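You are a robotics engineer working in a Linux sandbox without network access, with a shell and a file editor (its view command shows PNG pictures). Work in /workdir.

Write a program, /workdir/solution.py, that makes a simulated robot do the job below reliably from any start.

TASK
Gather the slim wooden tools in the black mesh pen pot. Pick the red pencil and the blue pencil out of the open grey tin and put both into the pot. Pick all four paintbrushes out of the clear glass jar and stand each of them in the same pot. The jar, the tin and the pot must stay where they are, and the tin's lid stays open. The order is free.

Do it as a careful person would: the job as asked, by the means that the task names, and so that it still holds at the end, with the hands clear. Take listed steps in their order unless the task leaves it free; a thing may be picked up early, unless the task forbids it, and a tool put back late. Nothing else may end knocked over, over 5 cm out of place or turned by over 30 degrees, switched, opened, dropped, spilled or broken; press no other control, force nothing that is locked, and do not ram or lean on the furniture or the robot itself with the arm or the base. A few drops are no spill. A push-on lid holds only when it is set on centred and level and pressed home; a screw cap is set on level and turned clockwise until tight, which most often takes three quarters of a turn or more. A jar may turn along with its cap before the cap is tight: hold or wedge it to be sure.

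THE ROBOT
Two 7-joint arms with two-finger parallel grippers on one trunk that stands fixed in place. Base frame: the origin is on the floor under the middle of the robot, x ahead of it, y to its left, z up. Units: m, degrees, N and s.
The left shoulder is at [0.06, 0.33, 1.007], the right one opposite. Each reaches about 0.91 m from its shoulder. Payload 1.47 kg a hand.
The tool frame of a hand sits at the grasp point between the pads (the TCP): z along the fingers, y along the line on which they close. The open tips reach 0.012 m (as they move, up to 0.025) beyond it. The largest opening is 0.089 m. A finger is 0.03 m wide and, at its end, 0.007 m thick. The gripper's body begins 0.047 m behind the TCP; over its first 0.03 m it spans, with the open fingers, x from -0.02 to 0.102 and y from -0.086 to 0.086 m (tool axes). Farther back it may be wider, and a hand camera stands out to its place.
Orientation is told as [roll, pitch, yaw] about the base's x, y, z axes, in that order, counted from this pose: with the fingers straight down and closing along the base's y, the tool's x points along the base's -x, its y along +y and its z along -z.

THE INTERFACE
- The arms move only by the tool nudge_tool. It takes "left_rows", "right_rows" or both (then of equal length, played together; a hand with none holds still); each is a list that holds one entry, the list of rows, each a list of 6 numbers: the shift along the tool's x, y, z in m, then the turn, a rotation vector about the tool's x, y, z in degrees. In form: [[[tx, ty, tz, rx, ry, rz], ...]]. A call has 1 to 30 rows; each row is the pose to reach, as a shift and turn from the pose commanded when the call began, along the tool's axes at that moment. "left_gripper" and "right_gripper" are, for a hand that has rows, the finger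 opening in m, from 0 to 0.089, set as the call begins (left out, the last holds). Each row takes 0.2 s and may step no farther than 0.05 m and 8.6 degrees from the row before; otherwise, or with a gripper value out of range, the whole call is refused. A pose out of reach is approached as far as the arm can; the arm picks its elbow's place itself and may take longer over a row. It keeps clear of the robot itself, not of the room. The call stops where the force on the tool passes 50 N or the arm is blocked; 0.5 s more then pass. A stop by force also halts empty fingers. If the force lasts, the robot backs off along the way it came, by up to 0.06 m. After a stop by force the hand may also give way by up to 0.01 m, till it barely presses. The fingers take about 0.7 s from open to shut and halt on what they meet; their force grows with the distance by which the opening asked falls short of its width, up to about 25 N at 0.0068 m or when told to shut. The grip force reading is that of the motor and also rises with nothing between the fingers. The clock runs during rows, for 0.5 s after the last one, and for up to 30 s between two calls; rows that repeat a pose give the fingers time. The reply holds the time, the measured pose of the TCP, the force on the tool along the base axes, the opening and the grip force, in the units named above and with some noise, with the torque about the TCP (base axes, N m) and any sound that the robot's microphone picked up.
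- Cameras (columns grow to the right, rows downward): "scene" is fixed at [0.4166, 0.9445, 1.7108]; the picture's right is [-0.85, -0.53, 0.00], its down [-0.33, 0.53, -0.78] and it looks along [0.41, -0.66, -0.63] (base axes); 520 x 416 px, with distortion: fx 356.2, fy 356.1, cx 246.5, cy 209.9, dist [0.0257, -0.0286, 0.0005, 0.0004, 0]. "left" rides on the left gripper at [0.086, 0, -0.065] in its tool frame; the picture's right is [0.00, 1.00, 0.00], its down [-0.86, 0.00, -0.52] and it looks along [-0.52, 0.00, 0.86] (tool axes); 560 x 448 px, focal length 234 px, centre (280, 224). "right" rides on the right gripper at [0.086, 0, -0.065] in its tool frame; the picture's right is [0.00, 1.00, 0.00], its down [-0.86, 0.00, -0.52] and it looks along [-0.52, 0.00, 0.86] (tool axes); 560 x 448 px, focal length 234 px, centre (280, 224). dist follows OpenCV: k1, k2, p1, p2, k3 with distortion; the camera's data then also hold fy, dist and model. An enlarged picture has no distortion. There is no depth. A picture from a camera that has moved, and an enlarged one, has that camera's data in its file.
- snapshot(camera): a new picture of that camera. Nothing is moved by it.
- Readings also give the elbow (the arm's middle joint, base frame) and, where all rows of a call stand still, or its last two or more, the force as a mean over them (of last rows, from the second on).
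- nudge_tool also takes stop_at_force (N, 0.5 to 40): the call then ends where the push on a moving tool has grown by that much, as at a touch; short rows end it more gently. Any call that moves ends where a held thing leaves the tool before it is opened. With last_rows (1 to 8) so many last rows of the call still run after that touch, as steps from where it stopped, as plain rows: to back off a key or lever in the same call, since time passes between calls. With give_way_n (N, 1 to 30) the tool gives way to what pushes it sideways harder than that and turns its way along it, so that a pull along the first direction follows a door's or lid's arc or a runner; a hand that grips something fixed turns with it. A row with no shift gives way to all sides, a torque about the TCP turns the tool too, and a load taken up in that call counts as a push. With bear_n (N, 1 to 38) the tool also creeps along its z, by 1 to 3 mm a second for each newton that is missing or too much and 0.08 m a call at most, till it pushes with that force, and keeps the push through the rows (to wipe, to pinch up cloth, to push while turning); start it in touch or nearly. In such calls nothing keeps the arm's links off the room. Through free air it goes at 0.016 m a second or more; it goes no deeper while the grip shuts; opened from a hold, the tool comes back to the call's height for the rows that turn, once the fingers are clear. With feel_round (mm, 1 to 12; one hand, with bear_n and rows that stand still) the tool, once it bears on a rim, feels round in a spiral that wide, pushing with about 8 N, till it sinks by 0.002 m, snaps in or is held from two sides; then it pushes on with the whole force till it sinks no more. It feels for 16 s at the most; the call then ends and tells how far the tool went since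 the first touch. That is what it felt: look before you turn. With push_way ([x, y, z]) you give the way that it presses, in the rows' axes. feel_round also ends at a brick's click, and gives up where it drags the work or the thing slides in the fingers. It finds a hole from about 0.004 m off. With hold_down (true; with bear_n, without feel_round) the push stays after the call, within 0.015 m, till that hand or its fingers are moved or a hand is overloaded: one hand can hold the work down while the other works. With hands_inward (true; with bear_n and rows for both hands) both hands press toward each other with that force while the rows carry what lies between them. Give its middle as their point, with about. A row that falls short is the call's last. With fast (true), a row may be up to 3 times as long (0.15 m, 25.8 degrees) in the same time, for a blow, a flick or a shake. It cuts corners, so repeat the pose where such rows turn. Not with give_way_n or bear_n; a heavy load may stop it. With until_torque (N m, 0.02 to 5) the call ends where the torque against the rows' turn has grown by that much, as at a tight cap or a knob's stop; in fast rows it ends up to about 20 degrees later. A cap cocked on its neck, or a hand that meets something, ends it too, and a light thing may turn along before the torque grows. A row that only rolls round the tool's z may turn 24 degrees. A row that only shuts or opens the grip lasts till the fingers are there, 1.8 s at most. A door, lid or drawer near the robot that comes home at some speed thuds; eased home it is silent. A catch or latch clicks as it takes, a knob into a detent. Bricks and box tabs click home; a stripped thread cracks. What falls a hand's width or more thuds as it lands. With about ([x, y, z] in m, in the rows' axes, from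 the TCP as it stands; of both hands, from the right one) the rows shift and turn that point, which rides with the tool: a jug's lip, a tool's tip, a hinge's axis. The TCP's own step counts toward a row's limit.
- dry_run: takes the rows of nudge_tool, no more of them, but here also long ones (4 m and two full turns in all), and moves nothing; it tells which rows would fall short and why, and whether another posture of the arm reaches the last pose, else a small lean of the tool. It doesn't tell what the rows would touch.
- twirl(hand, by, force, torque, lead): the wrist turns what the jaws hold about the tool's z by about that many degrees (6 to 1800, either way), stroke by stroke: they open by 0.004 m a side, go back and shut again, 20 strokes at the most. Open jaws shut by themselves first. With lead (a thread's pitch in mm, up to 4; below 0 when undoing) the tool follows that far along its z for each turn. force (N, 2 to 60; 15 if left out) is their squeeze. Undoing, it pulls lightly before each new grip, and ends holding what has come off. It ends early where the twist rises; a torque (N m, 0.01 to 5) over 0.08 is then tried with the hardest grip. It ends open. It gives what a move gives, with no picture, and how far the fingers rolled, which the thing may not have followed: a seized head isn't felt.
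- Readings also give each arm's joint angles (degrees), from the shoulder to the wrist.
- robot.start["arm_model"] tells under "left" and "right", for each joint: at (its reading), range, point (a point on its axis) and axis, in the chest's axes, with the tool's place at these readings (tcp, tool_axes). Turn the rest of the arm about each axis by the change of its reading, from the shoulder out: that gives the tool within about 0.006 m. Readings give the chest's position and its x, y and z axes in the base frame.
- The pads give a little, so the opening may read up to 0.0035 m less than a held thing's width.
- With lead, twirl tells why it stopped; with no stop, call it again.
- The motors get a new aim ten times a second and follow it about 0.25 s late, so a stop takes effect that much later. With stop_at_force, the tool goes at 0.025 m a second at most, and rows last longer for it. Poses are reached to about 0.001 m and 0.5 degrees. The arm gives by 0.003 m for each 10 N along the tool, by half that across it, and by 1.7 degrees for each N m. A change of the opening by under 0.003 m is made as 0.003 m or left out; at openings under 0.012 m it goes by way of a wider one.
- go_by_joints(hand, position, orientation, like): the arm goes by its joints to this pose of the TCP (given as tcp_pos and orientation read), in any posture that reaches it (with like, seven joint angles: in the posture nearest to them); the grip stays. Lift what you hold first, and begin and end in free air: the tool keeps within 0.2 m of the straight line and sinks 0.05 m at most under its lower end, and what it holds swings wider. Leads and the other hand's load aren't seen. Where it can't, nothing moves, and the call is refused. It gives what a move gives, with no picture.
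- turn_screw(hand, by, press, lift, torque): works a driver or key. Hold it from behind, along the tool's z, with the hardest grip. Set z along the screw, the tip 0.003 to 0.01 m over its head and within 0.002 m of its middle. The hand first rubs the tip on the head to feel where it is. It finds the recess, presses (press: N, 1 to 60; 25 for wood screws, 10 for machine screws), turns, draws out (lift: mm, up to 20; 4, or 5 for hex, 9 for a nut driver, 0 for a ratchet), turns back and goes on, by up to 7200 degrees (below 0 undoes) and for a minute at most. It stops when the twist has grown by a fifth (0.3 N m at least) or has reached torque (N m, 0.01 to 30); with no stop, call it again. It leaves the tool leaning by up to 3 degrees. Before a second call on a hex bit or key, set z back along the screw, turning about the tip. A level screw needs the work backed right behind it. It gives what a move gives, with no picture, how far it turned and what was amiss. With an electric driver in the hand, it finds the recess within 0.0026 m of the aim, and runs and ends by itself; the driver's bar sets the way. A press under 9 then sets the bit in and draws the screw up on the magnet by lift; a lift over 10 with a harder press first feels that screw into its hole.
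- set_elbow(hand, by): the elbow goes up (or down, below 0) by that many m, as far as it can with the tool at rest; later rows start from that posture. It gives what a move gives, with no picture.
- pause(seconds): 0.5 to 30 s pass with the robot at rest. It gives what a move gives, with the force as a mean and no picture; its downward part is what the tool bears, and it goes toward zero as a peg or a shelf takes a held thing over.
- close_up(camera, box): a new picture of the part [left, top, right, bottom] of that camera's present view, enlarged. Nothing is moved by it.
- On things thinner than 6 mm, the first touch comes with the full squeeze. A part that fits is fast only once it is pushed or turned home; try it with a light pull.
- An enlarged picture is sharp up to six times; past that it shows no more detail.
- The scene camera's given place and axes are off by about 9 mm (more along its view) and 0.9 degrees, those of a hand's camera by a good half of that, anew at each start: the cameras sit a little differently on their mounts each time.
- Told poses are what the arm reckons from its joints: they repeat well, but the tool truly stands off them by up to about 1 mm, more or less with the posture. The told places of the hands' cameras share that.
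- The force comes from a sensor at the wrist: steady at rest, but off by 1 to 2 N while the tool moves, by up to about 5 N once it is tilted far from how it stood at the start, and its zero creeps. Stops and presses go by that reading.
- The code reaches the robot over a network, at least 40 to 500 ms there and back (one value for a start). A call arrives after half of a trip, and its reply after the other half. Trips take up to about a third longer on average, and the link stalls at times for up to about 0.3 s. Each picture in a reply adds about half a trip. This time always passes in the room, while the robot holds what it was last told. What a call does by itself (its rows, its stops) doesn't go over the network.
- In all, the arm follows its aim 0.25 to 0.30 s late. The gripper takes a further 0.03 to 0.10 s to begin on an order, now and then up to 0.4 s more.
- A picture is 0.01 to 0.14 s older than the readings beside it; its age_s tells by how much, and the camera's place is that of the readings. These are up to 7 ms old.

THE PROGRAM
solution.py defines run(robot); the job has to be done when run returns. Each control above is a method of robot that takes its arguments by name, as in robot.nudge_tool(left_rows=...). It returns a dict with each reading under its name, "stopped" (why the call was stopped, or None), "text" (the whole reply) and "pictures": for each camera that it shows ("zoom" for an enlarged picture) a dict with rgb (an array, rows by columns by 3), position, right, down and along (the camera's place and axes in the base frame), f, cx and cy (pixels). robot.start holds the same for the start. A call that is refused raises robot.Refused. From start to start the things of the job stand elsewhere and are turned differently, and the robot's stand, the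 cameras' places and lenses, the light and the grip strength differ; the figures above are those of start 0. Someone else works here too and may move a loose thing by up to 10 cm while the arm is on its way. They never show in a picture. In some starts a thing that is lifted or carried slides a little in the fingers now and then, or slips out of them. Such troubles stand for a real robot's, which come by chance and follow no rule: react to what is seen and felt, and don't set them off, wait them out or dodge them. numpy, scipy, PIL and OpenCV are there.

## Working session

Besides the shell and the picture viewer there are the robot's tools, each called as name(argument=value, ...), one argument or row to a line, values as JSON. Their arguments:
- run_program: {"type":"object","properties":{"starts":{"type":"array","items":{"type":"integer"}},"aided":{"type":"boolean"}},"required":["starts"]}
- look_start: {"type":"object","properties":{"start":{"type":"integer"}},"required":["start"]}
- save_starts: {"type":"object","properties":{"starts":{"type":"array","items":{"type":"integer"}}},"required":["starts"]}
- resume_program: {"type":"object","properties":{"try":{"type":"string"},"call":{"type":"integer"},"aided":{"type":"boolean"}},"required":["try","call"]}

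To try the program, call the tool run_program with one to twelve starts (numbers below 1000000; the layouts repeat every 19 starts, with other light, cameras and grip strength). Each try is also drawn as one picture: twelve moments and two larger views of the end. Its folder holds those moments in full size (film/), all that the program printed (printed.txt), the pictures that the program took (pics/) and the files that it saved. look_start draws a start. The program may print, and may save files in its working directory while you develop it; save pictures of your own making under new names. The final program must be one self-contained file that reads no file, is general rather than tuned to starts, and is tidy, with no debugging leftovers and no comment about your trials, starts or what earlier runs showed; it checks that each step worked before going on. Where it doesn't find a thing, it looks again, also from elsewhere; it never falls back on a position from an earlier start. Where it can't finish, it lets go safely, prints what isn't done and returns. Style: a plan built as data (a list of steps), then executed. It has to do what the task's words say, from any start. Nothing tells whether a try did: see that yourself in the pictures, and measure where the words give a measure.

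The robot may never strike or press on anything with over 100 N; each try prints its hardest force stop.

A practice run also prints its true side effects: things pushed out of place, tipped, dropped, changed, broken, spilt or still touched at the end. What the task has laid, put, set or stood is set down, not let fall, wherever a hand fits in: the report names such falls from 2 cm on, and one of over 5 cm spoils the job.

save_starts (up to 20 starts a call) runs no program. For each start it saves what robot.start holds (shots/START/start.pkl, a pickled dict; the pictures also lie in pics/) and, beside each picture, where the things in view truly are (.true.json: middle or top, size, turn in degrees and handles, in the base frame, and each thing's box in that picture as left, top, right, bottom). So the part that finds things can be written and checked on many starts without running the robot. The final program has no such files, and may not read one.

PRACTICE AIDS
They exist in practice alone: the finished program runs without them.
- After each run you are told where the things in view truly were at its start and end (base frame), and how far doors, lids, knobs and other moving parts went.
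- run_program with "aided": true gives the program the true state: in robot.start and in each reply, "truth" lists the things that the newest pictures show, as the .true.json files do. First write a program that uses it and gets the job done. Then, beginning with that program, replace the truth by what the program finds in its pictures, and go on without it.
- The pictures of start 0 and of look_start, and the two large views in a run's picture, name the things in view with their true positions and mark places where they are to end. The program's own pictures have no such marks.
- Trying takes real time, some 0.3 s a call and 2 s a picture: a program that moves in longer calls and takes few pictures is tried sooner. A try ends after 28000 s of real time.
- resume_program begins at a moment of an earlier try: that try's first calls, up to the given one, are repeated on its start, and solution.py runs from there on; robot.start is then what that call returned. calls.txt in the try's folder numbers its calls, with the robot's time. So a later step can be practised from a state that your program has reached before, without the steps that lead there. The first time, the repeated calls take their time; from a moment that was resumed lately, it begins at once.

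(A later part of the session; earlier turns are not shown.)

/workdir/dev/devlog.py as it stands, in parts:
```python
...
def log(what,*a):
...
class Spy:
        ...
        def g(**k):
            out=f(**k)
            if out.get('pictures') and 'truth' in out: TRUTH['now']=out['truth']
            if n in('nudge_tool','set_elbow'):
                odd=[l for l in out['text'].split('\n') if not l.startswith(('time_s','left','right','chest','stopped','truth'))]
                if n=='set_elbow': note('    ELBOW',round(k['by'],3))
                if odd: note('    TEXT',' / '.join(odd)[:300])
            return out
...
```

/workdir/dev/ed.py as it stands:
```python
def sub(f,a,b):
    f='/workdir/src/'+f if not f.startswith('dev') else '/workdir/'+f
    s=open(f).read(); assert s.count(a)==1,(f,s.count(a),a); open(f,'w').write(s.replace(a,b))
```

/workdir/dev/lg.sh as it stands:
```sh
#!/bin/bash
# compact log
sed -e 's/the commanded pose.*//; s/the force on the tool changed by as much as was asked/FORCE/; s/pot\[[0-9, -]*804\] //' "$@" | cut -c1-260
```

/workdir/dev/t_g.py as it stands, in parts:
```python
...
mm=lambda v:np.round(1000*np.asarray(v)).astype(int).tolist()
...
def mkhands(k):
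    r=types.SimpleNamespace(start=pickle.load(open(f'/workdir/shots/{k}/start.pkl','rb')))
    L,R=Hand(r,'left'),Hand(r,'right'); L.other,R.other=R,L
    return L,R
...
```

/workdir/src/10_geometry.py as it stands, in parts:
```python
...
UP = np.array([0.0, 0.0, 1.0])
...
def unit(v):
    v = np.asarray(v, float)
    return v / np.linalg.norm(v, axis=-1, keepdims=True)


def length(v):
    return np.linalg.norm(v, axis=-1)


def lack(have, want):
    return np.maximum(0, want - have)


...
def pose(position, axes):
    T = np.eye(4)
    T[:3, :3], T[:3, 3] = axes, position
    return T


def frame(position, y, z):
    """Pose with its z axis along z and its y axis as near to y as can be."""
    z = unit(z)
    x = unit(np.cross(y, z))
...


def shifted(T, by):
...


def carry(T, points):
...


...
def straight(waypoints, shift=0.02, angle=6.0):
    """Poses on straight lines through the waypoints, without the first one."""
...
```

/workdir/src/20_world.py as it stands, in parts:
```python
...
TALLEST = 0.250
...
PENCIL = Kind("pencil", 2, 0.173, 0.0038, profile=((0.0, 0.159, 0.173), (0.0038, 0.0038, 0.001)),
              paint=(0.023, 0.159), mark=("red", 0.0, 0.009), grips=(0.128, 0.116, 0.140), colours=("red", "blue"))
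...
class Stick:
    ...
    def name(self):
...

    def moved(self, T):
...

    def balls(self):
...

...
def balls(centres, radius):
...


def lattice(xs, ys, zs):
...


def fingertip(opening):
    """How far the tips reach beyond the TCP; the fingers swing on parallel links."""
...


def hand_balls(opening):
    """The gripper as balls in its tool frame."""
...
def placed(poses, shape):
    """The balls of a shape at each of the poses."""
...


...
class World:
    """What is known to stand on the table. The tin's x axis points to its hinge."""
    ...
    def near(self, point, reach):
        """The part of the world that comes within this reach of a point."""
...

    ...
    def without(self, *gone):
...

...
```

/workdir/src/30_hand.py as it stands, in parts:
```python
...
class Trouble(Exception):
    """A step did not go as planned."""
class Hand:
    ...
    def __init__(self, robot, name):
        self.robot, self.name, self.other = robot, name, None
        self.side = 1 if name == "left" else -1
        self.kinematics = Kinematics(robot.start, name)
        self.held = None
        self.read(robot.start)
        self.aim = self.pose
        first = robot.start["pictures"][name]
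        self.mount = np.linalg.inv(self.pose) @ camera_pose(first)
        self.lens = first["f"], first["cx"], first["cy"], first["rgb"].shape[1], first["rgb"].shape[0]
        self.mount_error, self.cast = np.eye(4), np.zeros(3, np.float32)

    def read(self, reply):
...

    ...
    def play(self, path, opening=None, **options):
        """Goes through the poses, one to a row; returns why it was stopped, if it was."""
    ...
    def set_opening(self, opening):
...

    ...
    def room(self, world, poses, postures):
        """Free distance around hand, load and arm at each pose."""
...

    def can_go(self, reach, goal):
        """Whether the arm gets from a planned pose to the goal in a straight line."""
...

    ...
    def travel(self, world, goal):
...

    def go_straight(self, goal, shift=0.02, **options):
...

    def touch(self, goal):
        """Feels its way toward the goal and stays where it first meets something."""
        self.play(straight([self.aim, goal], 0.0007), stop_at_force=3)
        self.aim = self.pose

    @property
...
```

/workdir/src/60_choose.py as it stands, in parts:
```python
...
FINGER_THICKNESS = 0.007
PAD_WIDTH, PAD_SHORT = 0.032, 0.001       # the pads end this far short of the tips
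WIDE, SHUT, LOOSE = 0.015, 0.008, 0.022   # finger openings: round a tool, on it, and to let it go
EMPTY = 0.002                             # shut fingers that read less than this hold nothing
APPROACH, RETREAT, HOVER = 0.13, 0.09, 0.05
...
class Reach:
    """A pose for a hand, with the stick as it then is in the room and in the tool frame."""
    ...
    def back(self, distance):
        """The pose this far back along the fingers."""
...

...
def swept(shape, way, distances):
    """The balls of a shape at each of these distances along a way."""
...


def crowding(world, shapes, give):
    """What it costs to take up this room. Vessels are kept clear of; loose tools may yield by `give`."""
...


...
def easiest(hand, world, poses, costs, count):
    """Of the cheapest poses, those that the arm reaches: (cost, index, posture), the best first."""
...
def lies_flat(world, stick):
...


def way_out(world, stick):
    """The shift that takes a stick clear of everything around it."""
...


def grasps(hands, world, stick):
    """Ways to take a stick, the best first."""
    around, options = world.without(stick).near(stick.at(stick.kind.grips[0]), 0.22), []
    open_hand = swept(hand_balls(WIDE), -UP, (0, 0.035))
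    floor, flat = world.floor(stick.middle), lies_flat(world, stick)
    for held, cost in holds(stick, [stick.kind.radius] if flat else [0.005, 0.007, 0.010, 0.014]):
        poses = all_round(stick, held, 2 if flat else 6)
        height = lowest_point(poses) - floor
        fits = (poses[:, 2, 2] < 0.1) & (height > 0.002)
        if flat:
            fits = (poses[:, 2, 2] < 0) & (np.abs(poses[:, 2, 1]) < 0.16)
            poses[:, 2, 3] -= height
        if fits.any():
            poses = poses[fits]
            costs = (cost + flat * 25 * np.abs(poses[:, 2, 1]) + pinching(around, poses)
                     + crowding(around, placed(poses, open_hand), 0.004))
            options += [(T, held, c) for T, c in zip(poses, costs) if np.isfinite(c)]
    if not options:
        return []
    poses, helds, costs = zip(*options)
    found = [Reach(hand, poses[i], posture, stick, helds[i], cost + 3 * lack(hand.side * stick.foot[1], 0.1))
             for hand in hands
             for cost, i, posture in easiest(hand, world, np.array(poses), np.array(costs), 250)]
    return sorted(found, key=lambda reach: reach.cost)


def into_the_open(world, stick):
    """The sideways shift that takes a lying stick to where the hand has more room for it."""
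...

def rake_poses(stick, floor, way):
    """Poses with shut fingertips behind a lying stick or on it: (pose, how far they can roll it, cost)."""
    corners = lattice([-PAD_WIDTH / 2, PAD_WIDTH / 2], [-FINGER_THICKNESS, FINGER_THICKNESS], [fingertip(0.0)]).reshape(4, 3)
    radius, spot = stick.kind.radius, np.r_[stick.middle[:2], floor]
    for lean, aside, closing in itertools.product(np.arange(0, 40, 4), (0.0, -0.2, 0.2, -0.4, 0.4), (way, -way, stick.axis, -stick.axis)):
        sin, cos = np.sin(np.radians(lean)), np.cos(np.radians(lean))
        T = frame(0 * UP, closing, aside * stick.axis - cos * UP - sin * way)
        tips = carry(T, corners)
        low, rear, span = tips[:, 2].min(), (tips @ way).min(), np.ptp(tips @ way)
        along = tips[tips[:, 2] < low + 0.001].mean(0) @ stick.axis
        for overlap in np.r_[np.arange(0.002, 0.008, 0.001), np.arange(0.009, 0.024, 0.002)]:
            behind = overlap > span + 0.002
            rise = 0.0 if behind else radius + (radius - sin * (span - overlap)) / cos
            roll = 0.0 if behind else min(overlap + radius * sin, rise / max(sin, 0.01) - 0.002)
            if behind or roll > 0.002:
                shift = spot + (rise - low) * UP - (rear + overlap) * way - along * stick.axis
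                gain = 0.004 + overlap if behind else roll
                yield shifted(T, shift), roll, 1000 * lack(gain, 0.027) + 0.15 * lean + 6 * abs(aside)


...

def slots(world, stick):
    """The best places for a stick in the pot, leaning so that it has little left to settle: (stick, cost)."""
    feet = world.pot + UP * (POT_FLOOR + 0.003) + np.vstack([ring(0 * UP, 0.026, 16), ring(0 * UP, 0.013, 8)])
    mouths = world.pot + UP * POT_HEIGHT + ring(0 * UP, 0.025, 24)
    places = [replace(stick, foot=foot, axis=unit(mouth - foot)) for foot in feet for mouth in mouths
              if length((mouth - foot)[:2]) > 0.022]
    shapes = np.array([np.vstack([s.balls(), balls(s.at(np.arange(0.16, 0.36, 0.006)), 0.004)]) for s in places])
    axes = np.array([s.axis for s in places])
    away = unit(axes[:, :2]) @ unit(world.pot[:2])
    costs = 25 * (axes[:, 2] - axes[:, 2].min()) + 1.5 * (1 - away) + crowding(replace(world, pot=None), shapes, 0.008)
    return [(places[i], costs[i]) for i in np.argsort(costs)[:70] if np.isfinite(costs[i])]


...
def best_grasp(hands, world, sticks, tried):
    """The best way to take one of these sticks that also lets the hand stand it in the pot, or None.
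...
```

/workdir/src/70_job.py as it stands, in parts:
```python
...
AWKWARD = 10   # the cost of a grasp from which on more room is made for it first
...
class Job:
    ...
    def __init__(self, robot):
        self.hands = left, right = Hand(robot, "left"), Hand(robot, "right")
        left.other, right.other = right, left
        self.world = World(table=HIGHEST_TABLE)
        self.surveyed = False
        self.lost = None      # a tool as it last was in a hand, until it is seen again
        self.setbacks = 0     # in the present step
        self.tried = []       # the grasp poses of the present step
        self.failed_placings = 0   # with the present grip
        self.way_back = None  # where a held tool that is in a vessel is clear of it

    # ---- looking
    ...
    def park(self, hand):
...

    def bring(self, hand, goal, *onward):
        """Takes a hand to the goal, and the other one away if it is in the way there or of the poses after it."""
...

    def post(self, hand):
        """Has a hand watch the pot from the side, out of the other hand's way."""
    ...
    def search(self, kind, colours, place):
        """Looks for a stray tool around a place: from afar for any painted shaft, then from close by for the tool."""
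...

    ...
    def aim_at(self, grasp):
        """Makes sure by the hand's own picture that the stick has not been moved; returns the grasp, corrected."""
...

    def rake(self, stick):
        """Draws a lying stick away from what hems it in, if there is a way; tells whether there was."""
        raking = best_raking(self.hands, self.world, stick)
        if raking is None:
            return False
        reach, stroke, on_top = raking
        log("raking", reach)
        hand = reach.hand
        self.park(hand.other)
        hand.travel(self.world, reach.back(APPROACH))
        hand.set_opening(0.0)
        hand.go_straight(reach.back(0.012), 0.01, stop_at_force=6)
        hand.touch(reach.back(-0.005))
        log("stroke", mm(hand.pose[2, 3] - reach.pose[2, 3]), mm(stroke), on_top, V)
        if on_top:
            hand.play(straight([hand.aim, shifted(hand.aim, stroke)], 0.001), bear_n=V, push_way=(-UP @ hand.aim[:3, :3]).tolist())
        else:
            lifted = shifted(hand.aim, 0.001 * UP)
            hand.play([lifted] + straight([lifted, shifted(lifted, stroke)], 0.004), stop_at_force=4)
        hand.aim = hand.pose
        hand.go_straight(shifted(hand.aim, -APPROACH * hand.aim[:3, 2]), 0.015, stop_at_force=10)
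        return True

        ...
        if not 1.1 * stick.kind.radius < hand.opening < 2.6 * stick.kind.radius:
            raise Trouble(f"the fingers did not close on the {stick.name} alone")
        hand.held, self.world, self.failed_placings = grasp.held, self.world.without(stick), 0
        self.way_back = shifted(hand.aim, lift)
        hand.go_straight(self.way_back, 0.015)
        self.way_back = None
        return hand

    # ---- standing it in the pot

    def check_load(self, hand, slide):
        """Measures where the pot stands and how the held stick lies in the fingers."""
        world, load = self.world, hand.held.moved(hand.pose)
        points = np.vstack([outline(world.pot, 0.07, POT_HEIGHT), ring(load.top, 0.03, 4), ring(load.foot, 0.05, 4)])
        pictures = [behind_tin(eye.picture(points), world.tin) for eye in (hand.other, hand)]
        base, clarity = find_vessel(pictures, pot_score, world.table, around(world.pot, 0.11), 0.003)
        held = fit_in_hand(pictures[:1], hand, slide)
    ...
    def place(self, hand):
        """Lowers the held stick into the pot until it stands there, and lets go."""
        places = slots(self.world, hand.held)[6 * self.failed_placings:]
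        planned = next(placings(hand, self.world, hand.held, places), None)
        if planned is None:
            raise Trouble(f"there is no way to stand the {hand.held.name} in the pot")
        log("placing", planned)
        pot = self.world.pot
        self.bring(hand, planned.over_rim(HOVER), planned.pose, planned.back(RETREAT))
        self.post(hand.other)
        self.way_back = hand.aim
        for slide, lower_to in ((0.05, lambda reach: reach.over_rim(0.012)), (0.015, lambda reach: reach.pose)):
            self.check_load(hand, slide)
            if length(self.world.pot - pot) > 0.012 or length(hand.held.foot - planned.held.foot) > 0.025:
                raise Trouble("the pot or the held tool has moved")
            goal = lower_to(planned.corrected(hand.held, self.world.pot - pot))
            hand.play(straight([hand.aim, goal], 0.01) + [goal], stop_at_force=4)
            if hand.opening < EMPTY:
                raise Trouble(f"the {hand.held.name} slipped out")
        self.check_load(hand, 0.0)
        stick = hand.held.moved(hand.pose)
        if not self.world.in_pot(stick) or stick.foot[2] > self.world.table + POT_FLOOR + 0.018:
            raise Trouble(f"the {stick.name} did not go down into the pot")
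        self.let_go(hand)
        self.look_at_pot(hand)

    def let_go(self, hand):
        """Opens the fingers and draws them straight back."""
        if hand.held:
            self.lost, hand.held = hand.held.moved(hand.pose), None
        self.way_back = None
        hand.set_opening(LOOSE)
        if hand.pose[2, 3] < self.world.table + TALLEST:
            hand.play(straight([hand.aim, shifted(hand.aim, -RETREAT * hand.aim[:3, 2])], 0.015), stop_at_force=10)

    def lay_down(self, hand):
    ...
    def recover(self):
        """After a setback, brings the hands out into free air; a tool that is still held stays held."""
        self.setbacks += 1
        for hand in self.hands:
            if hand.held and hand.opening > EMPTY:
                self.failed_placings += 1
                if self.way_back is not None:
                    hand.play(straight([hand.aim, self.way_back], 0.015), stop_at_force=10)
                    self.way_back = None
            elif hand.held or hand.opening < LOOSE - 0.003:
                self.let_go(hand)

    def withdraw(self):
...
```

```bash
cd /workdir; cat > /tmp/e1.py <<'P'
exec(open('/workdir/dev/ed.py').read())
s=open('/workdir/src/60_choose.py').read()
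a=s.index('def rake_poses'); b=s.index('def slots')
new='''def rolling_poses(stick, way):
    """Poses with shut fingertips on a lying stick: (pose, how far it rolls this way under them, cost)."""
    corners = lattice([-PAD_WIDTH / 2, PAD_WIDTH / 2], [-FINGER_THICKNESS, FINGER_THICKNESS], [fingertip(0.0)])
    radius, closings = stick.kind.radius, (way, -way, stick.axis, -stick.axis)
    for lean, aside, closing in itertools.product(range(0, 40, 4), (0.0, -0.2, 0.2, -0.4, 0.4), closings):
        sin, cos = np.sin(np.radians(lean)), np.cos(np.radians(lean))
        T = frame(0 * UP, closing, aside * stick.axis - cos * UP - sin * way)
        tips = carry(T, corners.reshape(4, 3))
        low, rear, span = tips[:, 2].min(), (tips @ way).min(), np.ptp(tips @ way)
        along = tips[tips[:, 2] < low + 0.001].mean(0) @ stick.axis
        for overlap in np.arange(0.002, span - 0.004, 0.0015):
            rise = (radius - sin * (span - overlap)) / cos   # of the tips' lowest edge over the stick's axis
            roll = min(overlap + radius * sin, (rise + radius - 0.001) / max(sin, 0.01))
            if roll > 0.002:
                shift = stick.middle + (rise - low) * UP - (rear + overlap) * way - along * stick.axis
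                yield shifted(T, shift), roll, 0.15 * lean + 6 * abs(aside)


def best_rolling(hands, world, stick):
    """How to roll a lying stick into the open: (reach, stroke), or None. It goes half as far as the hand."""
    shift = into_the_open(world, stick)
    if not lies_flat(world, stick) or length(shift) < 0.008:
        return None
    way, around = unit(shift), world.without(stick).near(stick.middle, 0.25)
    if around.tin is not None:   # the stick shows better than the wall where the wall cannot be
        around = replace(around, tin=shifted(around.tin, -way * lack(World(tin=around.tin).room(stick.balls(), False), 0)))
    shape = hand_balls(0.0)
    shape[shape[:, 2] > fingertip(0.0) - 0.012, 3] -= 0.002   # the very tips may touch a wall
    poses, rolls, costs = (np.array(column) for column in zip(*rolling_poses(stick, way)))
    strokes = np.outer(2 * np.minimum(rolls, length(shift)), way)
    free = [around.room(placed(poses, shape) + part * balls(strokes, 0.0)[:, None], False) > 0.002 for part in (0.25, 0.5, 0.75, 1)]
    strokes *= np.cumprod(free, 0).mean(0)[:, None]
    alone = World(sticks=around.sticks).room(placed(poses, hand_balls(0.0)), False) > 0.0015
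    costs += crowding(around, placed(poses, swept(shape, -UP, (0, 0.03))), 0.0)
    costs += np.where(alone & free[0], 400 * lack(length(strokes), 0.045), np.inf)
    found = [(Reach(hand, poses[i], posture, stick, None, cost), strokes[i])
             for hand in hands for cost, i, posture in easiest(hand, world, poses, costs, 150)]
    found.sort(key=lambda pair: pair[0].cost)
    return next(((reach, stroke) for reach, stroke in found if reach.hand.can_go(reach, reach.back(APPROACH))), None)


'''
open('/workdir/src/60_choose.py','w').write(s[:a]+new+s[b:])
sub('60_choose.py',"+ crowding(around, placed(poses, open_hand), 0.004))","+ crowding(around, placed(poses, open_hand), -0.002 if flat else 0.004))")
s=open('/workdir/src/70_job.py').read()
a=s.index('    def rake('); b=s.index('    # ---- standing it')
new='''    def roll(self, stick):
        """Rolls a lying stick away from what hems it in, if there is a way; tells whether there was."""
        rolling = best_rolling(self.hands, self.world, stick)
        if rolling is None:
            return False
        reach, stroke = rolling
        log("raking", reach)
        hand = reach.hand
        self.park(hand.other)
        hand.travel(self.world, reach.back(APPROACH))
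        hand.way_back = hand.aim
        hand.set_opening(0.0)
        hand.go_straight(reach.back(0.006), 0.01, stop_at_force=6)
        log("stroke", mm(stroke))
        if hand.touch(reach.back(-0.004)):
            down = (-UP @ hand.aim[:3, :3]).tolist()
            hand.play(straight([hand.aim, shifted(hand.aim, stroke)], 0.001), bear_n=2.0, push_way=down)
            hand.aim = hand.pose
        hand.way_back = shifted(hand.aim, -APPROACH * hand.aim[:3, 2])
        hand.back_out()
        return True

    def take(self, sticks):
        """Grips the handiest of these sticks and draws it clear; returns the hand."""
        grasp = best_grasp(self.hands, self.world, sticks, self.tried)
        if (grasp is None or grasp.cost > AWKWARD) and any(self.roll(stick) for stick in sticks) or grasp is None:
            raise Trouble(f"there is no room to take the {sticks[0].name}")
        log("grasp", grasp)
        hand, stick, lift = grasp.hand, grasp.stick, way_out(self.world, grasp.stick)
        self.tried.append(grasp.pose)
        self.post(hand.other)
        self.bring(hand, grasp.back(APPROACH), grasp.pose, shifted(grasp.pose, lift))
        self.aim_at(grasp)
        hand.way_back = hand.aim
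        hand.go_straight(grasp.back(0.05), opening=WIDE)
        grasp = self.aim_at(grasp)
        if lies_flat(self.world, stick):
            hand.go_straight(grasp.back(0.005), 0.01, stop_at_force=6)
            hand.touch(grasp.back(-0.005))
            hand.play([shifted(hand.aim, -0.0005 * UP)] * 2)
        else:
            hand.go_straight(grasp.pose, 0.01, stop_at_force=6)
        hand.set_opening(0.0)
        if not 1.1 * stick.kind.radius < hand.opening < 2.6 * stick.kind.radius:
            if hand.opening > EMPTY:
                hand.set_opening(max(WIDE, hand.opening + 0.006))
            raise Trouble(f"the fingers did not close on the {stick.name} alone")
        hand.held, self.world, self.failed_placings = grasp.held, self.world.without(stick), 0
        hand.way_back = shifted(hand.aim, lift)
        hand.go_straight(hand.way_back, 0.015)
        hand.way_back = None
        return hand

'''
open('/workdir/src/70_job.py','w').write(s[:a]+new+s[b:])
sub('70_job.py',"        self.way_back = None  # where a held tool that is in a vessel is clear of it\n","")
sub('70_job.py',"        self.way_back = hand.aim\n","        hand.way_back = hand.aim\n")
sub('70_job.py','''        if hand.held:
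            self.lost, hand.held = hand.held.moved(hand.pose), None
        self.way_back = None
        hand.set_opening(LOOSE)
        if hand.pose[2, 3] < self.world.table + TALLEST:
            hand.play(straight([hand.aim, shifted(hand.aim, -RETREAT * hand.aim[:3, 2])], 0.015), stop_at_force=10)
''','''        self.lost, hand.held = hand.held.moved(hand.pose), None
        hand.way_back = shifted(hand.aim, -RETREAT * hand.aim[:3, 2])
        hand.set_opening(LOOSE)
        hand.back_out()
''')
sub('70_job.py','''            if hand.held and hand.opening > EMPTY:
                self.failed_placings += 1
                if self.way_back is not None:
                    hand.play(straight([hand.aim, self.way_back], 0.015), stop_at_force=10)
                    self.way_back = None
            elif hand.held or hand.opening < LOOSE - 0.003:
                self.let_go(hand)
''','''            if hand.held and hand.opening < EMPTY:
                self.lost, hand.held = hand.held.moved(hand.pose), None
            self.failed_placings += bool(hand.held)
            hand.back_out()
''')
sub('30_hand.py',"""        self.held = None
        self.read(robot.start)""","""        self.held = None       # the stick in the fingers, in the tool frame
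        self.way_back = None   # while the hand is in among the things, the pose in which it is clear of them
        self.read(robot.start)""")
sub('30_hand.py','''        """Feels its way toward the goal and stays where it first meets something."""
        self.play(straight([self.aim, goal], 0.0007), stop_at_force=3)
        self.aim = self.pose
''','''        """Feels its way toward the goal and stays where it first meets something; tells whether it did."""
        stopped = self.play(straight([self.aim, goal], 0.0007), stop_at_force=3)
        self.aim = self.pose
        return bool(stopped)

    def back_out(self):
        goal, self.way_back = self.way_back, None
        if goal is not None:
            self.play(straight([self.aim, goal], 0.015), stop_at_force=10)
''')
P
python3 /tmp/e1.py; dev/build.sh; cat > dev/t_rake.py <<'P'
exec(open('/workdir/dev/rl.py').read())
exec(open('/workdir/dev/t_g.py').read().split("if __name__")[0].split('\n',1)[1])
import time
hands=mkhands(18)
X,Y=(float(sys.argv[1]),float(sys.argv[2])) if len(sys.argv)>2 else (.622,.27)
tin=pose([X,Y,.8],np.eye(3))
def pen(u,c='red'): return Stick(PENCIL,c,np.array([X+u,Y+.0865,.8058]),np.array([0,-1.,0]))
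for us in ([.022],[.027],[.035],[.042],[.05],[.055],[.061],[.065],[-.034],[-.04],[-.05],[-.055],[-.061],[-.065],[-.034,-.044],[-.034,-.05],[-.034,-.054],[-.034,-.014],[-.014,-.034],[.03,-.034],[0,-.009],[0,.016],[-.053,-.061],[.053,.061]):
    sticks=tuple(pen(u) for u in us)
    w=World(.8,np.array([X+.03,Y-.2,.8]),np.array([X,Y-.48,.8]),tin,sticks)
    s=sticks[0]; g=grasps(hands,w,s); t0=time.time(); r=best_rolling(hands,w,s)
    out='%s grasp %s shift %s'%(us,g and round(g[0].cost,1),mm(into_the_open(w,s))[0])
    if r:
        r,sh=r; T=r.pose; out+=' stroke %d z%s %s'%(mm(sh)[0],T[:3,2].round(2),'along' if abs(T[1,1])>.7 else 'across')
        out+=' %s c=%.1f q %s %.1fs'%(r.hand.name,r.cost,np.degrees(r.posture).round().astype(int).tolist(),time.time()-t0)
    print(out)
P
python3 dev/t_rake.py
```

```text
1887 solution.py
[0.022] grasp 11.4 shift -18 stroke -36 z[ 0.14  0.2  -0.97] along left c=8.3 q [5, 27, 4, 105, -21, 44, -155] 1.5s
[0.027] grasp [] shift -22 stroke -44 z[ 0.2   0.2  -0.96] along left c=5.5 q [6, 27, 3, 107, -24, 39, -152] 1.2s
[0.035] grasp [] shift -30 stroke -46 z[ 0.2   0.2  -0.96] along left c=5.7 q [6, 28, 4, 105, -24, 39, -153] 1.4s
[0.042] grasp [] shift -38 stroke -37 z[ 0.2   0.2  -0.96] along left c=9.8 q [6, 28, 4, 105, -24, 39, -153] 1.3s
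[0.05] grasp [] shift -46 stroke -22 z[ 0.2   0.2  -0.96] along left c=16.2 q [6, 29, 4, 104, -24, 39, -153] 1.2s
[0.055] grasp [] shift -50 stroke -20 z[ 0.46  0.2  -0.87] across left c=19.4 q [16, 25, -11, 117, -39, 16, -51] 1.1s
[0.061] grasp [] shift -56 stroke -7 z[ 0.46  0.2  -0.87] across left c=24.7 q [16, 25, -12, 117, -39, 15, -51] 1.2s
[0.065] grasp [] shift -60 stroke -7 z[ 0.46  0.2  -0.87] across left c=24.7 q [16, 26, -12, 116, -38, 15, -51] 1.3s
[-0.034] grasp 6.1 shift 30 stroke 46 z[-0.    0.2  -0.98] along left c=3.8 q [6, 21, 4, 112, -17, 50, -159] 1.1s
[-0.04] grasp 10.6 shift 36 stroke 46 z[-0.    0.2  -0.98] along left c=5.6 q [6, 20, 4, 114, -17, 49, -158] 1.2s
[-0.05] grasp [] shift 46 stroke 29 z[-0.07  0.2  -0.98] along left c=13.1 q [6, 23, 5, 109, -15, 55, -161] 1.2s
[-0.055] grasp [] shift 50 stroke 16 z[ 0.  0. -1.] along left c=13.5 q [9, 19, -2, 116, 1, 45, 6] 1.2s
[-0.061] grasp [] shift 56 stroke 5 z[-0.07  0.   -1.  ] along left c=18.4 q [9, 22, -2, 111, 2, 51, 5] 1.2s
[-0.065] grasp [] shift 60 stroke 5 z[-0.07  0.   -1.  ] along left c=18.4 q [9, 21, -2, 112, 2, 51, 5] 1.2s
[-0.034, -0.044] grasp [] shift 30 stroke 46 z[-0.    0.37 -0.93] along left c=4.8 q [12, 24, 3, 109, -27, 56, -148] 1.2s
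[-0.034, -0.05] grasp [] shift 30 stroke 47 z[-0.07  0.2  -0.98] along left c=4.8 q [6, 24, 5, 107, -15, 56, -161] 1.3s
[-0.034, -0.054] grasp 6.9 shift 30 stroke 47 z[-0.07  0.2  -0.98] along left c=4.8 q [6, 24, 5, 107, -15, 56, -161] 1.4s
[-0.034, -0.014] grasp [] shift 4
[-0.014, -0.034] grasp 5.9 shift 10 stroke 19 z[ 0.  0. -1.] across left c=11.0 q [4, 24, 3, 108, -2, 48, -83] 0.9s
[0.03, -0.034] grasp [] shift -26 stroke -46 z[ 0.2   0.2  -0.96] along left c=5.1 q [6, 27, 4, 106, -24, 39, -153] 1.0s
[0, -0.009] grasp [] shift 12 stroke 16 z[-0.    0.2  -0.98] across left c=13.4 q [9, 27, 0, 102, -14, 53, -73] 0.8s
[0, 0.016] grasp [] shift -8 stroke -16 z[ 0. -0. -1.] across left c=12.2 q [3, 27, 3, 104, -2, 49, -83] 0.8s
[-0.053, -0.061] grasp [] shift 48 stroke 13 z[ 0.  0. -1.] along left c=13.8 q [9, 20, -2, 115, 1, 45, 6] 0.8s
[0.053, 0.061] grasp [] shift -48 stroke -15 z[ 0.2   0.2  -0.96] along left c=18.7 q [5, 29, 4, 104, -24, 39, -153] 0.8s
```

```bash
cd /workdir; grep -vE '^    (play|ELBOW)' runs/019_start21/log.txt | sed 's/brush\[[0-9, -]*\][0-9]* //g' | dev/lg.sh | cut -c1-200 | head -70
```

```text
== x (real 0 s, pic 0)
  survey table 0.7994 pot [664, 22, 799] 0.55 bunch [640, -152, 799] 0.124 tin [622, 321, 799] 0.47
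  vessel jar_score [625, -160, 799] 0.49 pic 14
  seen in jar red brush 1.08 foot[617, -152, 813] mid[640, -148, 923] lean 12 to 11
  seen in jar red brush 1.12 foot[629, -173, 813] mid[631, -181, 925] lean 4 to -74
  seen in jar black brush 0.95 foot[637, -166, 813] mid[642, -174, 925] lean 5 to -57
  seen in jar blue brush 0.95 foot[637, -155, 813] mid[646, -156, 925] lean 5 to -10
      truth pencil[622, 320, 806]0 pencil[588, 320, 806]0 jar[625, -160, 875]0 tin[622, 320, 829]0 pot[664, 21, 849]0
  vessel pot_score [664, 23, 799] 0.70 pic 18
      truth pencil[622, 320, 806]0 pencil[588, 320, 806]0 jar[625, -160, 875]0 pot[664, 21, 849]0 tin[622, 320, 829]0
  vessel refine_tin [621, 321, 799] 0.68 pic 21
  seen in tin blue pencil 0.91 foot[622, 407, 805] mid[622, 320, 805] lean 90 to -90
  seen in tin red pencil 0.89 foot[588, 407, 805] mid[588, 320, 805] lean 90 to -90
      truth pencil[622, 320, 806]0 pencil[588, 320, 806]0 tin[622, 320, 829]0 jar[625, -160, 875]0 pot[664, 21, 849]0
  grasp left c=2.8 at [622, 279, 826] head 0 down 90 q=[2, 27, 3, 104, -2, 48, -84] | grip 128.0 slant 0.0 way 1 depth 3.8 | blue pencil 0.91 foot[622, 407, 805] mid[622, 320, 805] lean 90 to -90 (rea
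  aim 0.88 side 0.6 along 0.0 pic 22
  aim 0.90 side 0.4 along 0.0 pic 23
  placing left c=3.1 at [682, 27, 928] head 19 down 29 q=[46, 31, -12, 98, -80, 42, 116] | grip 128.0 slant 0.0 way 1 depth 3.8 | blue pencil 0.91 foot[640, 13, 806] mid[680, 26, 882] lean 29 to 19 (r
    TEXT heard: thud
TROUBLE the left hand was stopped on its way
  vessel pot_score [664, 22, 799] 0.72 pic 27
      truth pencil[887, 97, 815]49 pencil[588, 320, 806]0 jar[625, -160, 875]0 pot[664, 21, 849]0 tin[622, 320, 829]0
  vessel refine_tin [621, 321, 799] 0.67 pic 30
  seen in tin red pencil 0.99 foot[588, 407, 805] mid[588, 321, 805] lean 90 to -90
      truth pencil[887, 97, 815]49 pencil[588, 320, 806]0 tin[622, 320, 829]0 pot[664, 21, 849]0 jar[625, -160, 875]0
  seen in around blue pencil 0.96 foot[805, 86, 803] mid[890, 98, 815] lean 82 to 8
      truth pencil[887, 97, 815]49 pencil[588, 320, 806]0 pot[664, 21, 849]0 jar[625, -160, 875]0 tin[622, 320, 829]0
  seen in around blue pencil 0.98 foot[804, 85, 803] mid[888, 98, 815] lean 82 to 8
      truth pencil[887, 97, 815]49 pencil[588, 320, 806]0 pot[664, 21, 849]0 jar[625, -160, 875]0 tin[622, 320, 829]0
  grasp left c=6.2 at [590, 279, 827] head 180 down 86 q=[3, 24, 3, 108, -1, 52, -84] | grip 128.0 slant 0.0 way 1 depth 3.8 | red pencil 0.99 foot[588, 407, 805] mid[588, 321, 805] lean 90 to -90 (re
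  aim 1.00 side 0.0 along 0.0 pic 39
  aim 0.99 side -1.0 along 0.0 pic 40
TROUBLE the left hand was stopped on its way
  vessel pot_score [664, 22, 799] 0.71 pic 44
      truth pencil[887, 97, 815]49 pencil[590, 319, 806]18 jar[625, -160, 875]0 pot[664, 21, 849]0 tin[622, 320, 829]0
  vessel refine_tin [621, 321, 799] 0.68 pic 47
  seen in tin red pencil 1.00 foot[590, 406, 805] mid[590, 319, 805] lean 90 to -90
      truth pencil[887, 97, 815]49 pencil[590, 319, 806]18 tin[622, 320, 829]0 jar[625, -160, 875]0 pot[664, 21, 849]0
      truth pencil[887, 97, 815]49 pencil[590, 319, 806]18 tin[622, 320, 829]0 jar[625, -160, 875]0 pot[664, 21, 849]0
  grasp left c=6.3 at [591, 266, 827] head 180 down 86 q=[4, 25, 3, 107, -1, 52, -83] | grip 140.0 slant 0.0 way 1 depth 3.8 | red pencil 1.00 foot[590, 406, 805] mid[590, 319, 805] lean 90 to -90 (re
  aim 1.00 side 0.0 along 0.0 pic 52
  aim 0.00 side 0.0 along 0.0 pic 53
TROUBLE the red pencil has been moved
  vessel pot_score [664, 23, 799] 0.70 pic 57
      truth pencil[887, 97, 815]49 pencil[620, 316, 806]18 jar[625, -160, 875]0 pot[664, 21, 849]0 tin[622, 320, 829]0
  vessel refine_tin [622, 321, 799] 0.67 pic 60
  seen in tin red pencil 1.00 foot[619, 403, 805] mid[620, 317, 805] lean 90 to -90
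      truth pencil[887, 97, 815]49 pencil[620, 316, 806]18 tin[622, 320, 829]0 jar[625, -160, 875]0 pot[664, 21, 849]0
      truth pencil[887, 97, 815]49 pencil[620, 316, 806]18 tin[622, 320, 829]0 jar[625, -160, 875]0 pot[664, 21, 849]0
  grasp left c=3.0 at [620, 263, 826] head 0 down 90 q=[4, 27, 3, 105, -2, 48, -82] | grip 140.0 slant 0.0 way 1 depth 3.8 | red pencil 1.00 foot[619, 403, 805] mid[620, 317, 805] lean 90 to -90 (real
  aim 1.00 side 0.0 along 0.0 pic 65
  aim 1.00 side 0.0 along 0.0 pic 66
  placing left c=2.3 at [688, 5, 938] head 26 down 25 q=[52, 38, -15, 88, -73, 52, 101] | grip 140.0 slant 0.0 way 1 depth 3.8 | red pencil 1.00 foot[638, 23, 806] mid[680, 17, 882] lean 29 to -7 (rea
    TEXT heard: thud
TROUBLE the left hand was stopped on its way
  vessel pot_score [664, 22, 799] 0.73 pic 70
      truth pencil[887, 97, 815]49 pencil[617, 271, 839]24 jar[625, -160, 875]0 pot[664, 21, 849]0
  vessel refine_tin [622, 322, 799] 0.65 pic 73
  seen in tin red pencil 0.47 foot[631, 372, 805] mid[619, 286, 805] lean 90 to -98
      truth pencil[887, 97, 815]49 pencil[617, 271, 839]24 tin[623, 320, 829]0 pot[664, 21, 849]0 jar[625, -160, 875]0
  seen in around red pencil 0.92 foot[625, 350, 808] mid[616, 270, 840] lean 68 to -97
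      truth pencil[887, 97, 815]49 pencil[617, 271, 839]24 tin[623, 320, 829]0 jar[625, -160, 875]0 pot[664, 21, 849]0
  seen in around red pencil 0.96 foot[624, 351, 809] mid[615, 272, 843] lean 67 to -97
      truth pencil[887, 97, 815]49 pencil[617, 271, 839]24 tin[623, 320, 829]0 pot[664, 21, 849]0 jar[625, -160, 875]0
  grasp left c=2.1 at [608, 219, 883] head 83 down 77 q=[15, 23, 1, 101, -15, 59, -72] | grip 140.0 slant 36.0 way 1 depth 5.7 | red pencil 0.96 foot[624, 351, 809] mid[615, 272, 843] lean 67 to -97 (
  aim 0.99 side -2.0 along 0.0 pic 82
  aim 0.80 side -2.0 along 0.0 pic 83
  placing left c=0.3 at [698, 38, 945] head -44 down 59 q=[16, 28, 8, 94, 15, 29, -5] | grip 140.0 slant 36.0 way 1 depth 5.7 | red pencil 0.96 foot[638, 22, 806] mid[680, 27, 882] lean 29 to 7 (real 
  load grip 136.4 slant 36.0 way 1 depth 0.3 | red pencil 1.00 foot[721, 30, 950] mid[763, 36, 1025] lean 29 to 8 | pot [666, 24, 799] 0.71 pic 85
      truth pencil[887, 97, 815]49 pencil[763, 36, 1024]67 pot[664, 21, 849]0 jar[625, -160, 875]0 tin[623, 320, 829]0
```

```bash
cd /workdir; cat > dev/slides.py <<'P'
import re,sys,glob
for d in sys.argv[1:]:
    try: L=open(d+'/log.txt').read().split('\n')
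    except: continue
    out=[]; last=None
    for l in L:
        m=re.search(r'grip ([-\d.]+) slant ([-\d.]+) way (-?\d) depth ([-\d.]+) \| (\w+ \w+)',l)
        if l.startswith('  grasp'): last=[float(m.group(i)) for i in (1,2,4)]; name=m.group(5); out.append('|'+name.split()[1][0])
        elif l.startswith('  load') and last:
            now=[float(m.group(i)) for i in (1,2,4)]; dd=[a-b for a,b in zip(now,last)]
            if abs(dd[0])>4 or abs(dd[1])>4 or abs(dd[2])>3: out.append('(g%+.0f s%+.0f d%+.0f)'%tuple(dd))
            last=now
        elif 'left the' in l or 'no longer' in l or 'slip' in l.lower(): out.append('SLIP['+l[-90:]+']')
        elif 'TROUBLE' in l: out.append('T:'+l[8:40])
    print(d[5:],' '.join(out))
P
python3 dev/slides.py runs/01[1-9]_* runs/021*; grep -h -B2 'stopped on its way' runs/019_start21/log.txt | cut -c1-330
```

```text
011_start10 |p |p T:E the red pencil has been moved |p T:E the red pencil has been moved |p T:E the red pencil has been moved |p T:E the red pencil has been moved |p T:E the red pencil has been moved |b (g-37 s-3 d-2) T:E the red brush did not go down  (g+36 s+3 d+1) T:E the pot or the held tool has m (g-53 s-1 d+0) T:E the red brush did not go down  |b (g+4 s-1 d-4) (g+0 s+1 d+4) |b (g-2 s+0 d-4) |b (g-2 s-1 d-3) |b
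011_start13 |p |p |b T:E the jar has been moved |b T:E there is no clear way for the  |b T:E the jar has been moved |b T:E the jar has been moved |b T:E the jar has been moved |b T:E the jar has been moved |b T:E the jar has been moved |b T:E the jar has been moved |b T:E the jar has been moved |b T:E the jar has been moved |b T:E the jar has been moved |b T:E the jar has been moved |b T:E it is not seen standing in the |b T:E it is not seen standing in the |b T:E the jar has been moved |b T:E the jar has been moved |b T:E the jar has been moved |b T:E the jar has been moved |b T:E the jar has been moved |b T:E the jar has been moved
011_start5 |p |p |b T:E the jar has been moved |b |b T:E there is no way to take the bl T:E there is no way to take the bl |b T:E the jar has been moved |b T:E the jar has been moved |b T:E the jar has been moved T:E there is no way to take the bl |b T:E the jar has been moved |b T:E the jar has been moved |b T:E the jar has been moved |b T:E it is not seen standing in the
011_start9 |p |p |b T:E the jar has been moved |b T:E the jar has been moved |b (g-2 s-1 d-3) |b (g+14 s+1 d+1) (g-12 s-1 d-2) |b T:E the jar has been moved |b T:E the jar has been moved |b T:E the jar has been moved |b T:E the jar has been moved |b T:E the jar has been moved |b T:E the jar has been moved |b T:E the jar has been moved |b T:E the jar has been moved |b T:E the jar has been moved |b T:E the jar has been moved
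012_start10 |p |p |b (g-1 s+0 d-3) |b |b |b
012_start13 |p |p |b (g+9 s-0 d-0) |b |b T:E there is no clear way for the  (g+10 s-1 d-3) T:E the right hand finds no places T:E the right hand finds no places T:E the right hand finds no places T:E the right hand finds no places T:E the right hand finds no places T:E the right hand finds no places T:E the right hand finds no places T:E the right hand finds no places T:E the right hand finds no places T:E there is no clear way for the  T:E there is no clear way for the  T:E there is no clear way for the  T:E there is no clear way for the  T:E there is no clear way for the 
012_start5 |p |p SLIP[ 20 (left hand): the held thing left the tool; the commanded pose is now the measured one ] T:E the left hand was stopped on i |p
012_start9 |p |p |b (g+12 s-0 d-0) |b (g+5 s-0 d-1) (g-8 s+0 d+1) |b T:E there is no clear way for the  |b
013_start11 |p |p |b |b (g+2 s-1 d-3) |b |b (g+0 s-1 d-13)
013_start12 |p |p |b |b (g+8 s+0 d+1) |b |b (g+9 s+0 d+2) (g-7 s-0 d-0)
013_start15 |p |p |b |b (g+6 s+0 d+0) |b |b (g+4 s+0 d+0)
013_start16 |p |p |b |b |b |b (g-2 s+4 d-2)
013_start17 |p |p (g-3 s+0 d+3) |b |b |b (g+2 s-0 d-3) |b
013_start5 |p |p |b (g+6 s+3 d+0) (g-7 s+0 d+1) |b (g+4 s+0 d+1) |b (g+14 s-0 d-0) |b
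014_start19 |p |p |b |b |b (g+8 s+0 d+1) |b (g+6 s+0 d+0)
014_start21 |p |p |b (g-2 s+0 d-3) |b |b |b
014_start22 |p |p |b |b |b |b SLIP[and): the held thing left the tool; the commanded pose is now the measured one heard: thud] T:E the right hand was stopped on  |b
014_start23 |p |p T:E the red pencil has been moved |p |b (g+5 s+2 d+0) |b |b (g+14 s+0 d+2) |b (g+15 s-0 d+3) (g-6 s+0 d-1)
014_start25 |p T:E the fingers did not close on t T:E there is no way to take the bl T:E there is no way to take the bl T:E there is no way to take the bl T:E there is no way to take the bl |p |b (g+22 s+0 d-0) |b |b |b (g+18 s-0 d-1)
014_start26 |p |p (g+0 s+1 d+3) |b (g-4 s+1 d-3) (g+5 s+0 d+0) |b (g-4 s+3 d-2) |b |b (g+6 s+0 d+0)
014_start27 |p |p T:E the fingers did not close on t |p |b (g+10 s+0 d-2) (g+0 s-2 d-3) |b |b (g+10 s+1 d-0) |b
014_start28 |p |p |b (g+19 s+0 d+1) (g-18 s+0 d+0) |b |b |b (g+17 s+1 d+2)
014_start29 |p |p |b (g+12 s+0 d+0) (g+8 s+0 d-1) |b (g+5 s+0 d-0) |b |b
014_start32 |p |p |b |b |b |b (g+7 s+1 d+2)
014_start33 |p |p |b (g+0 s-0 d-3) |b |b (g-0 s+1 d+4) |b (g-5 s+0 d-3)
014_start37 |p |p T:E the red pencil has been moved T:E there is no way to take the re T:E there is no way to take the re T:E there is no way to take the re T:E there is no way to take the re |b |b |b |b
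015_start21 |p
015_start23 |p
015_start28 |p
015_start37 |p
016_start21 |p
017_start21 |p
018_start21 |p
019_start21 |p SLIP[and): the held thing left the tool; the commanded pose is now the measured one heard: thud] T:the left hand was stopped on its |p SLIP[w 7 (left hand): the held thing left the tool; the commanded pose is now the measured one ] T:the left hand was stopped on its |p T:the red pencil has been moved |p SLIP[and): the held thing left the tool; the commanded pose is now the measured one heard: thud] T:the left hand was stopped on its |p (g-4 s+0 d-5)
021_start0 |p |p T:there is no clear way for the le T: T: T: T: T: T: T: T: |p T:the blue pencil has been moved |p |p T:the fingers did not close on the |p
021_start1 |p T:there is no clear way for the le T: T: T: T: T: T: T: T: |p T:the fingers did not close on the |p |p
021_start2 |p |p |p |p T:the fingers did not close on the |p
021_start4 |p |p |p |p
    TEXT heard: thud
    play l t=161.4 [758, 53, 1072] miss 0.5 0.4 gap 0.0 F [-0.7, 0.2, 0.3] [48, 32, -25, 80, -52, 38, 84] stopped in row 11 (left hand): the held thing left the tool; the commanded pose is now the measured one heard: thud
TROUBLE the left hand was stopped on its way
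--
    play l t=244.2 [591, 279, 828] miss 1.0 0.3 gap 0.0069 F [0.1, 0.3, 1.5] [19, 25, -15, 108, 8, 52, -90]  
    play l t=246.2 [590, 280, 908] miss 0.6 0.3 gap 0.0 F [-0.1, -0.2, -0.4] [19, 18, -15, 103, 6, 63, -88] stopped in row 7 (left hand): the held thing left the tool; the commanded pose is now the measured one 
TROUBLE the left hand was stopped on its way
--
    TEXT heard: thud
    play l t=386.5 [631, 260, 1018] miss 182.9 76.1 gap 0.0 F [0.0, -0.3, -0.3] [25, 20, -21, 85, 4, 76, -80] stopped in row 7 (left hand): the held thing left the tool; the commanded pose is now the measured one heard: thud
TROUBLE the left hand was stopped on its way
```

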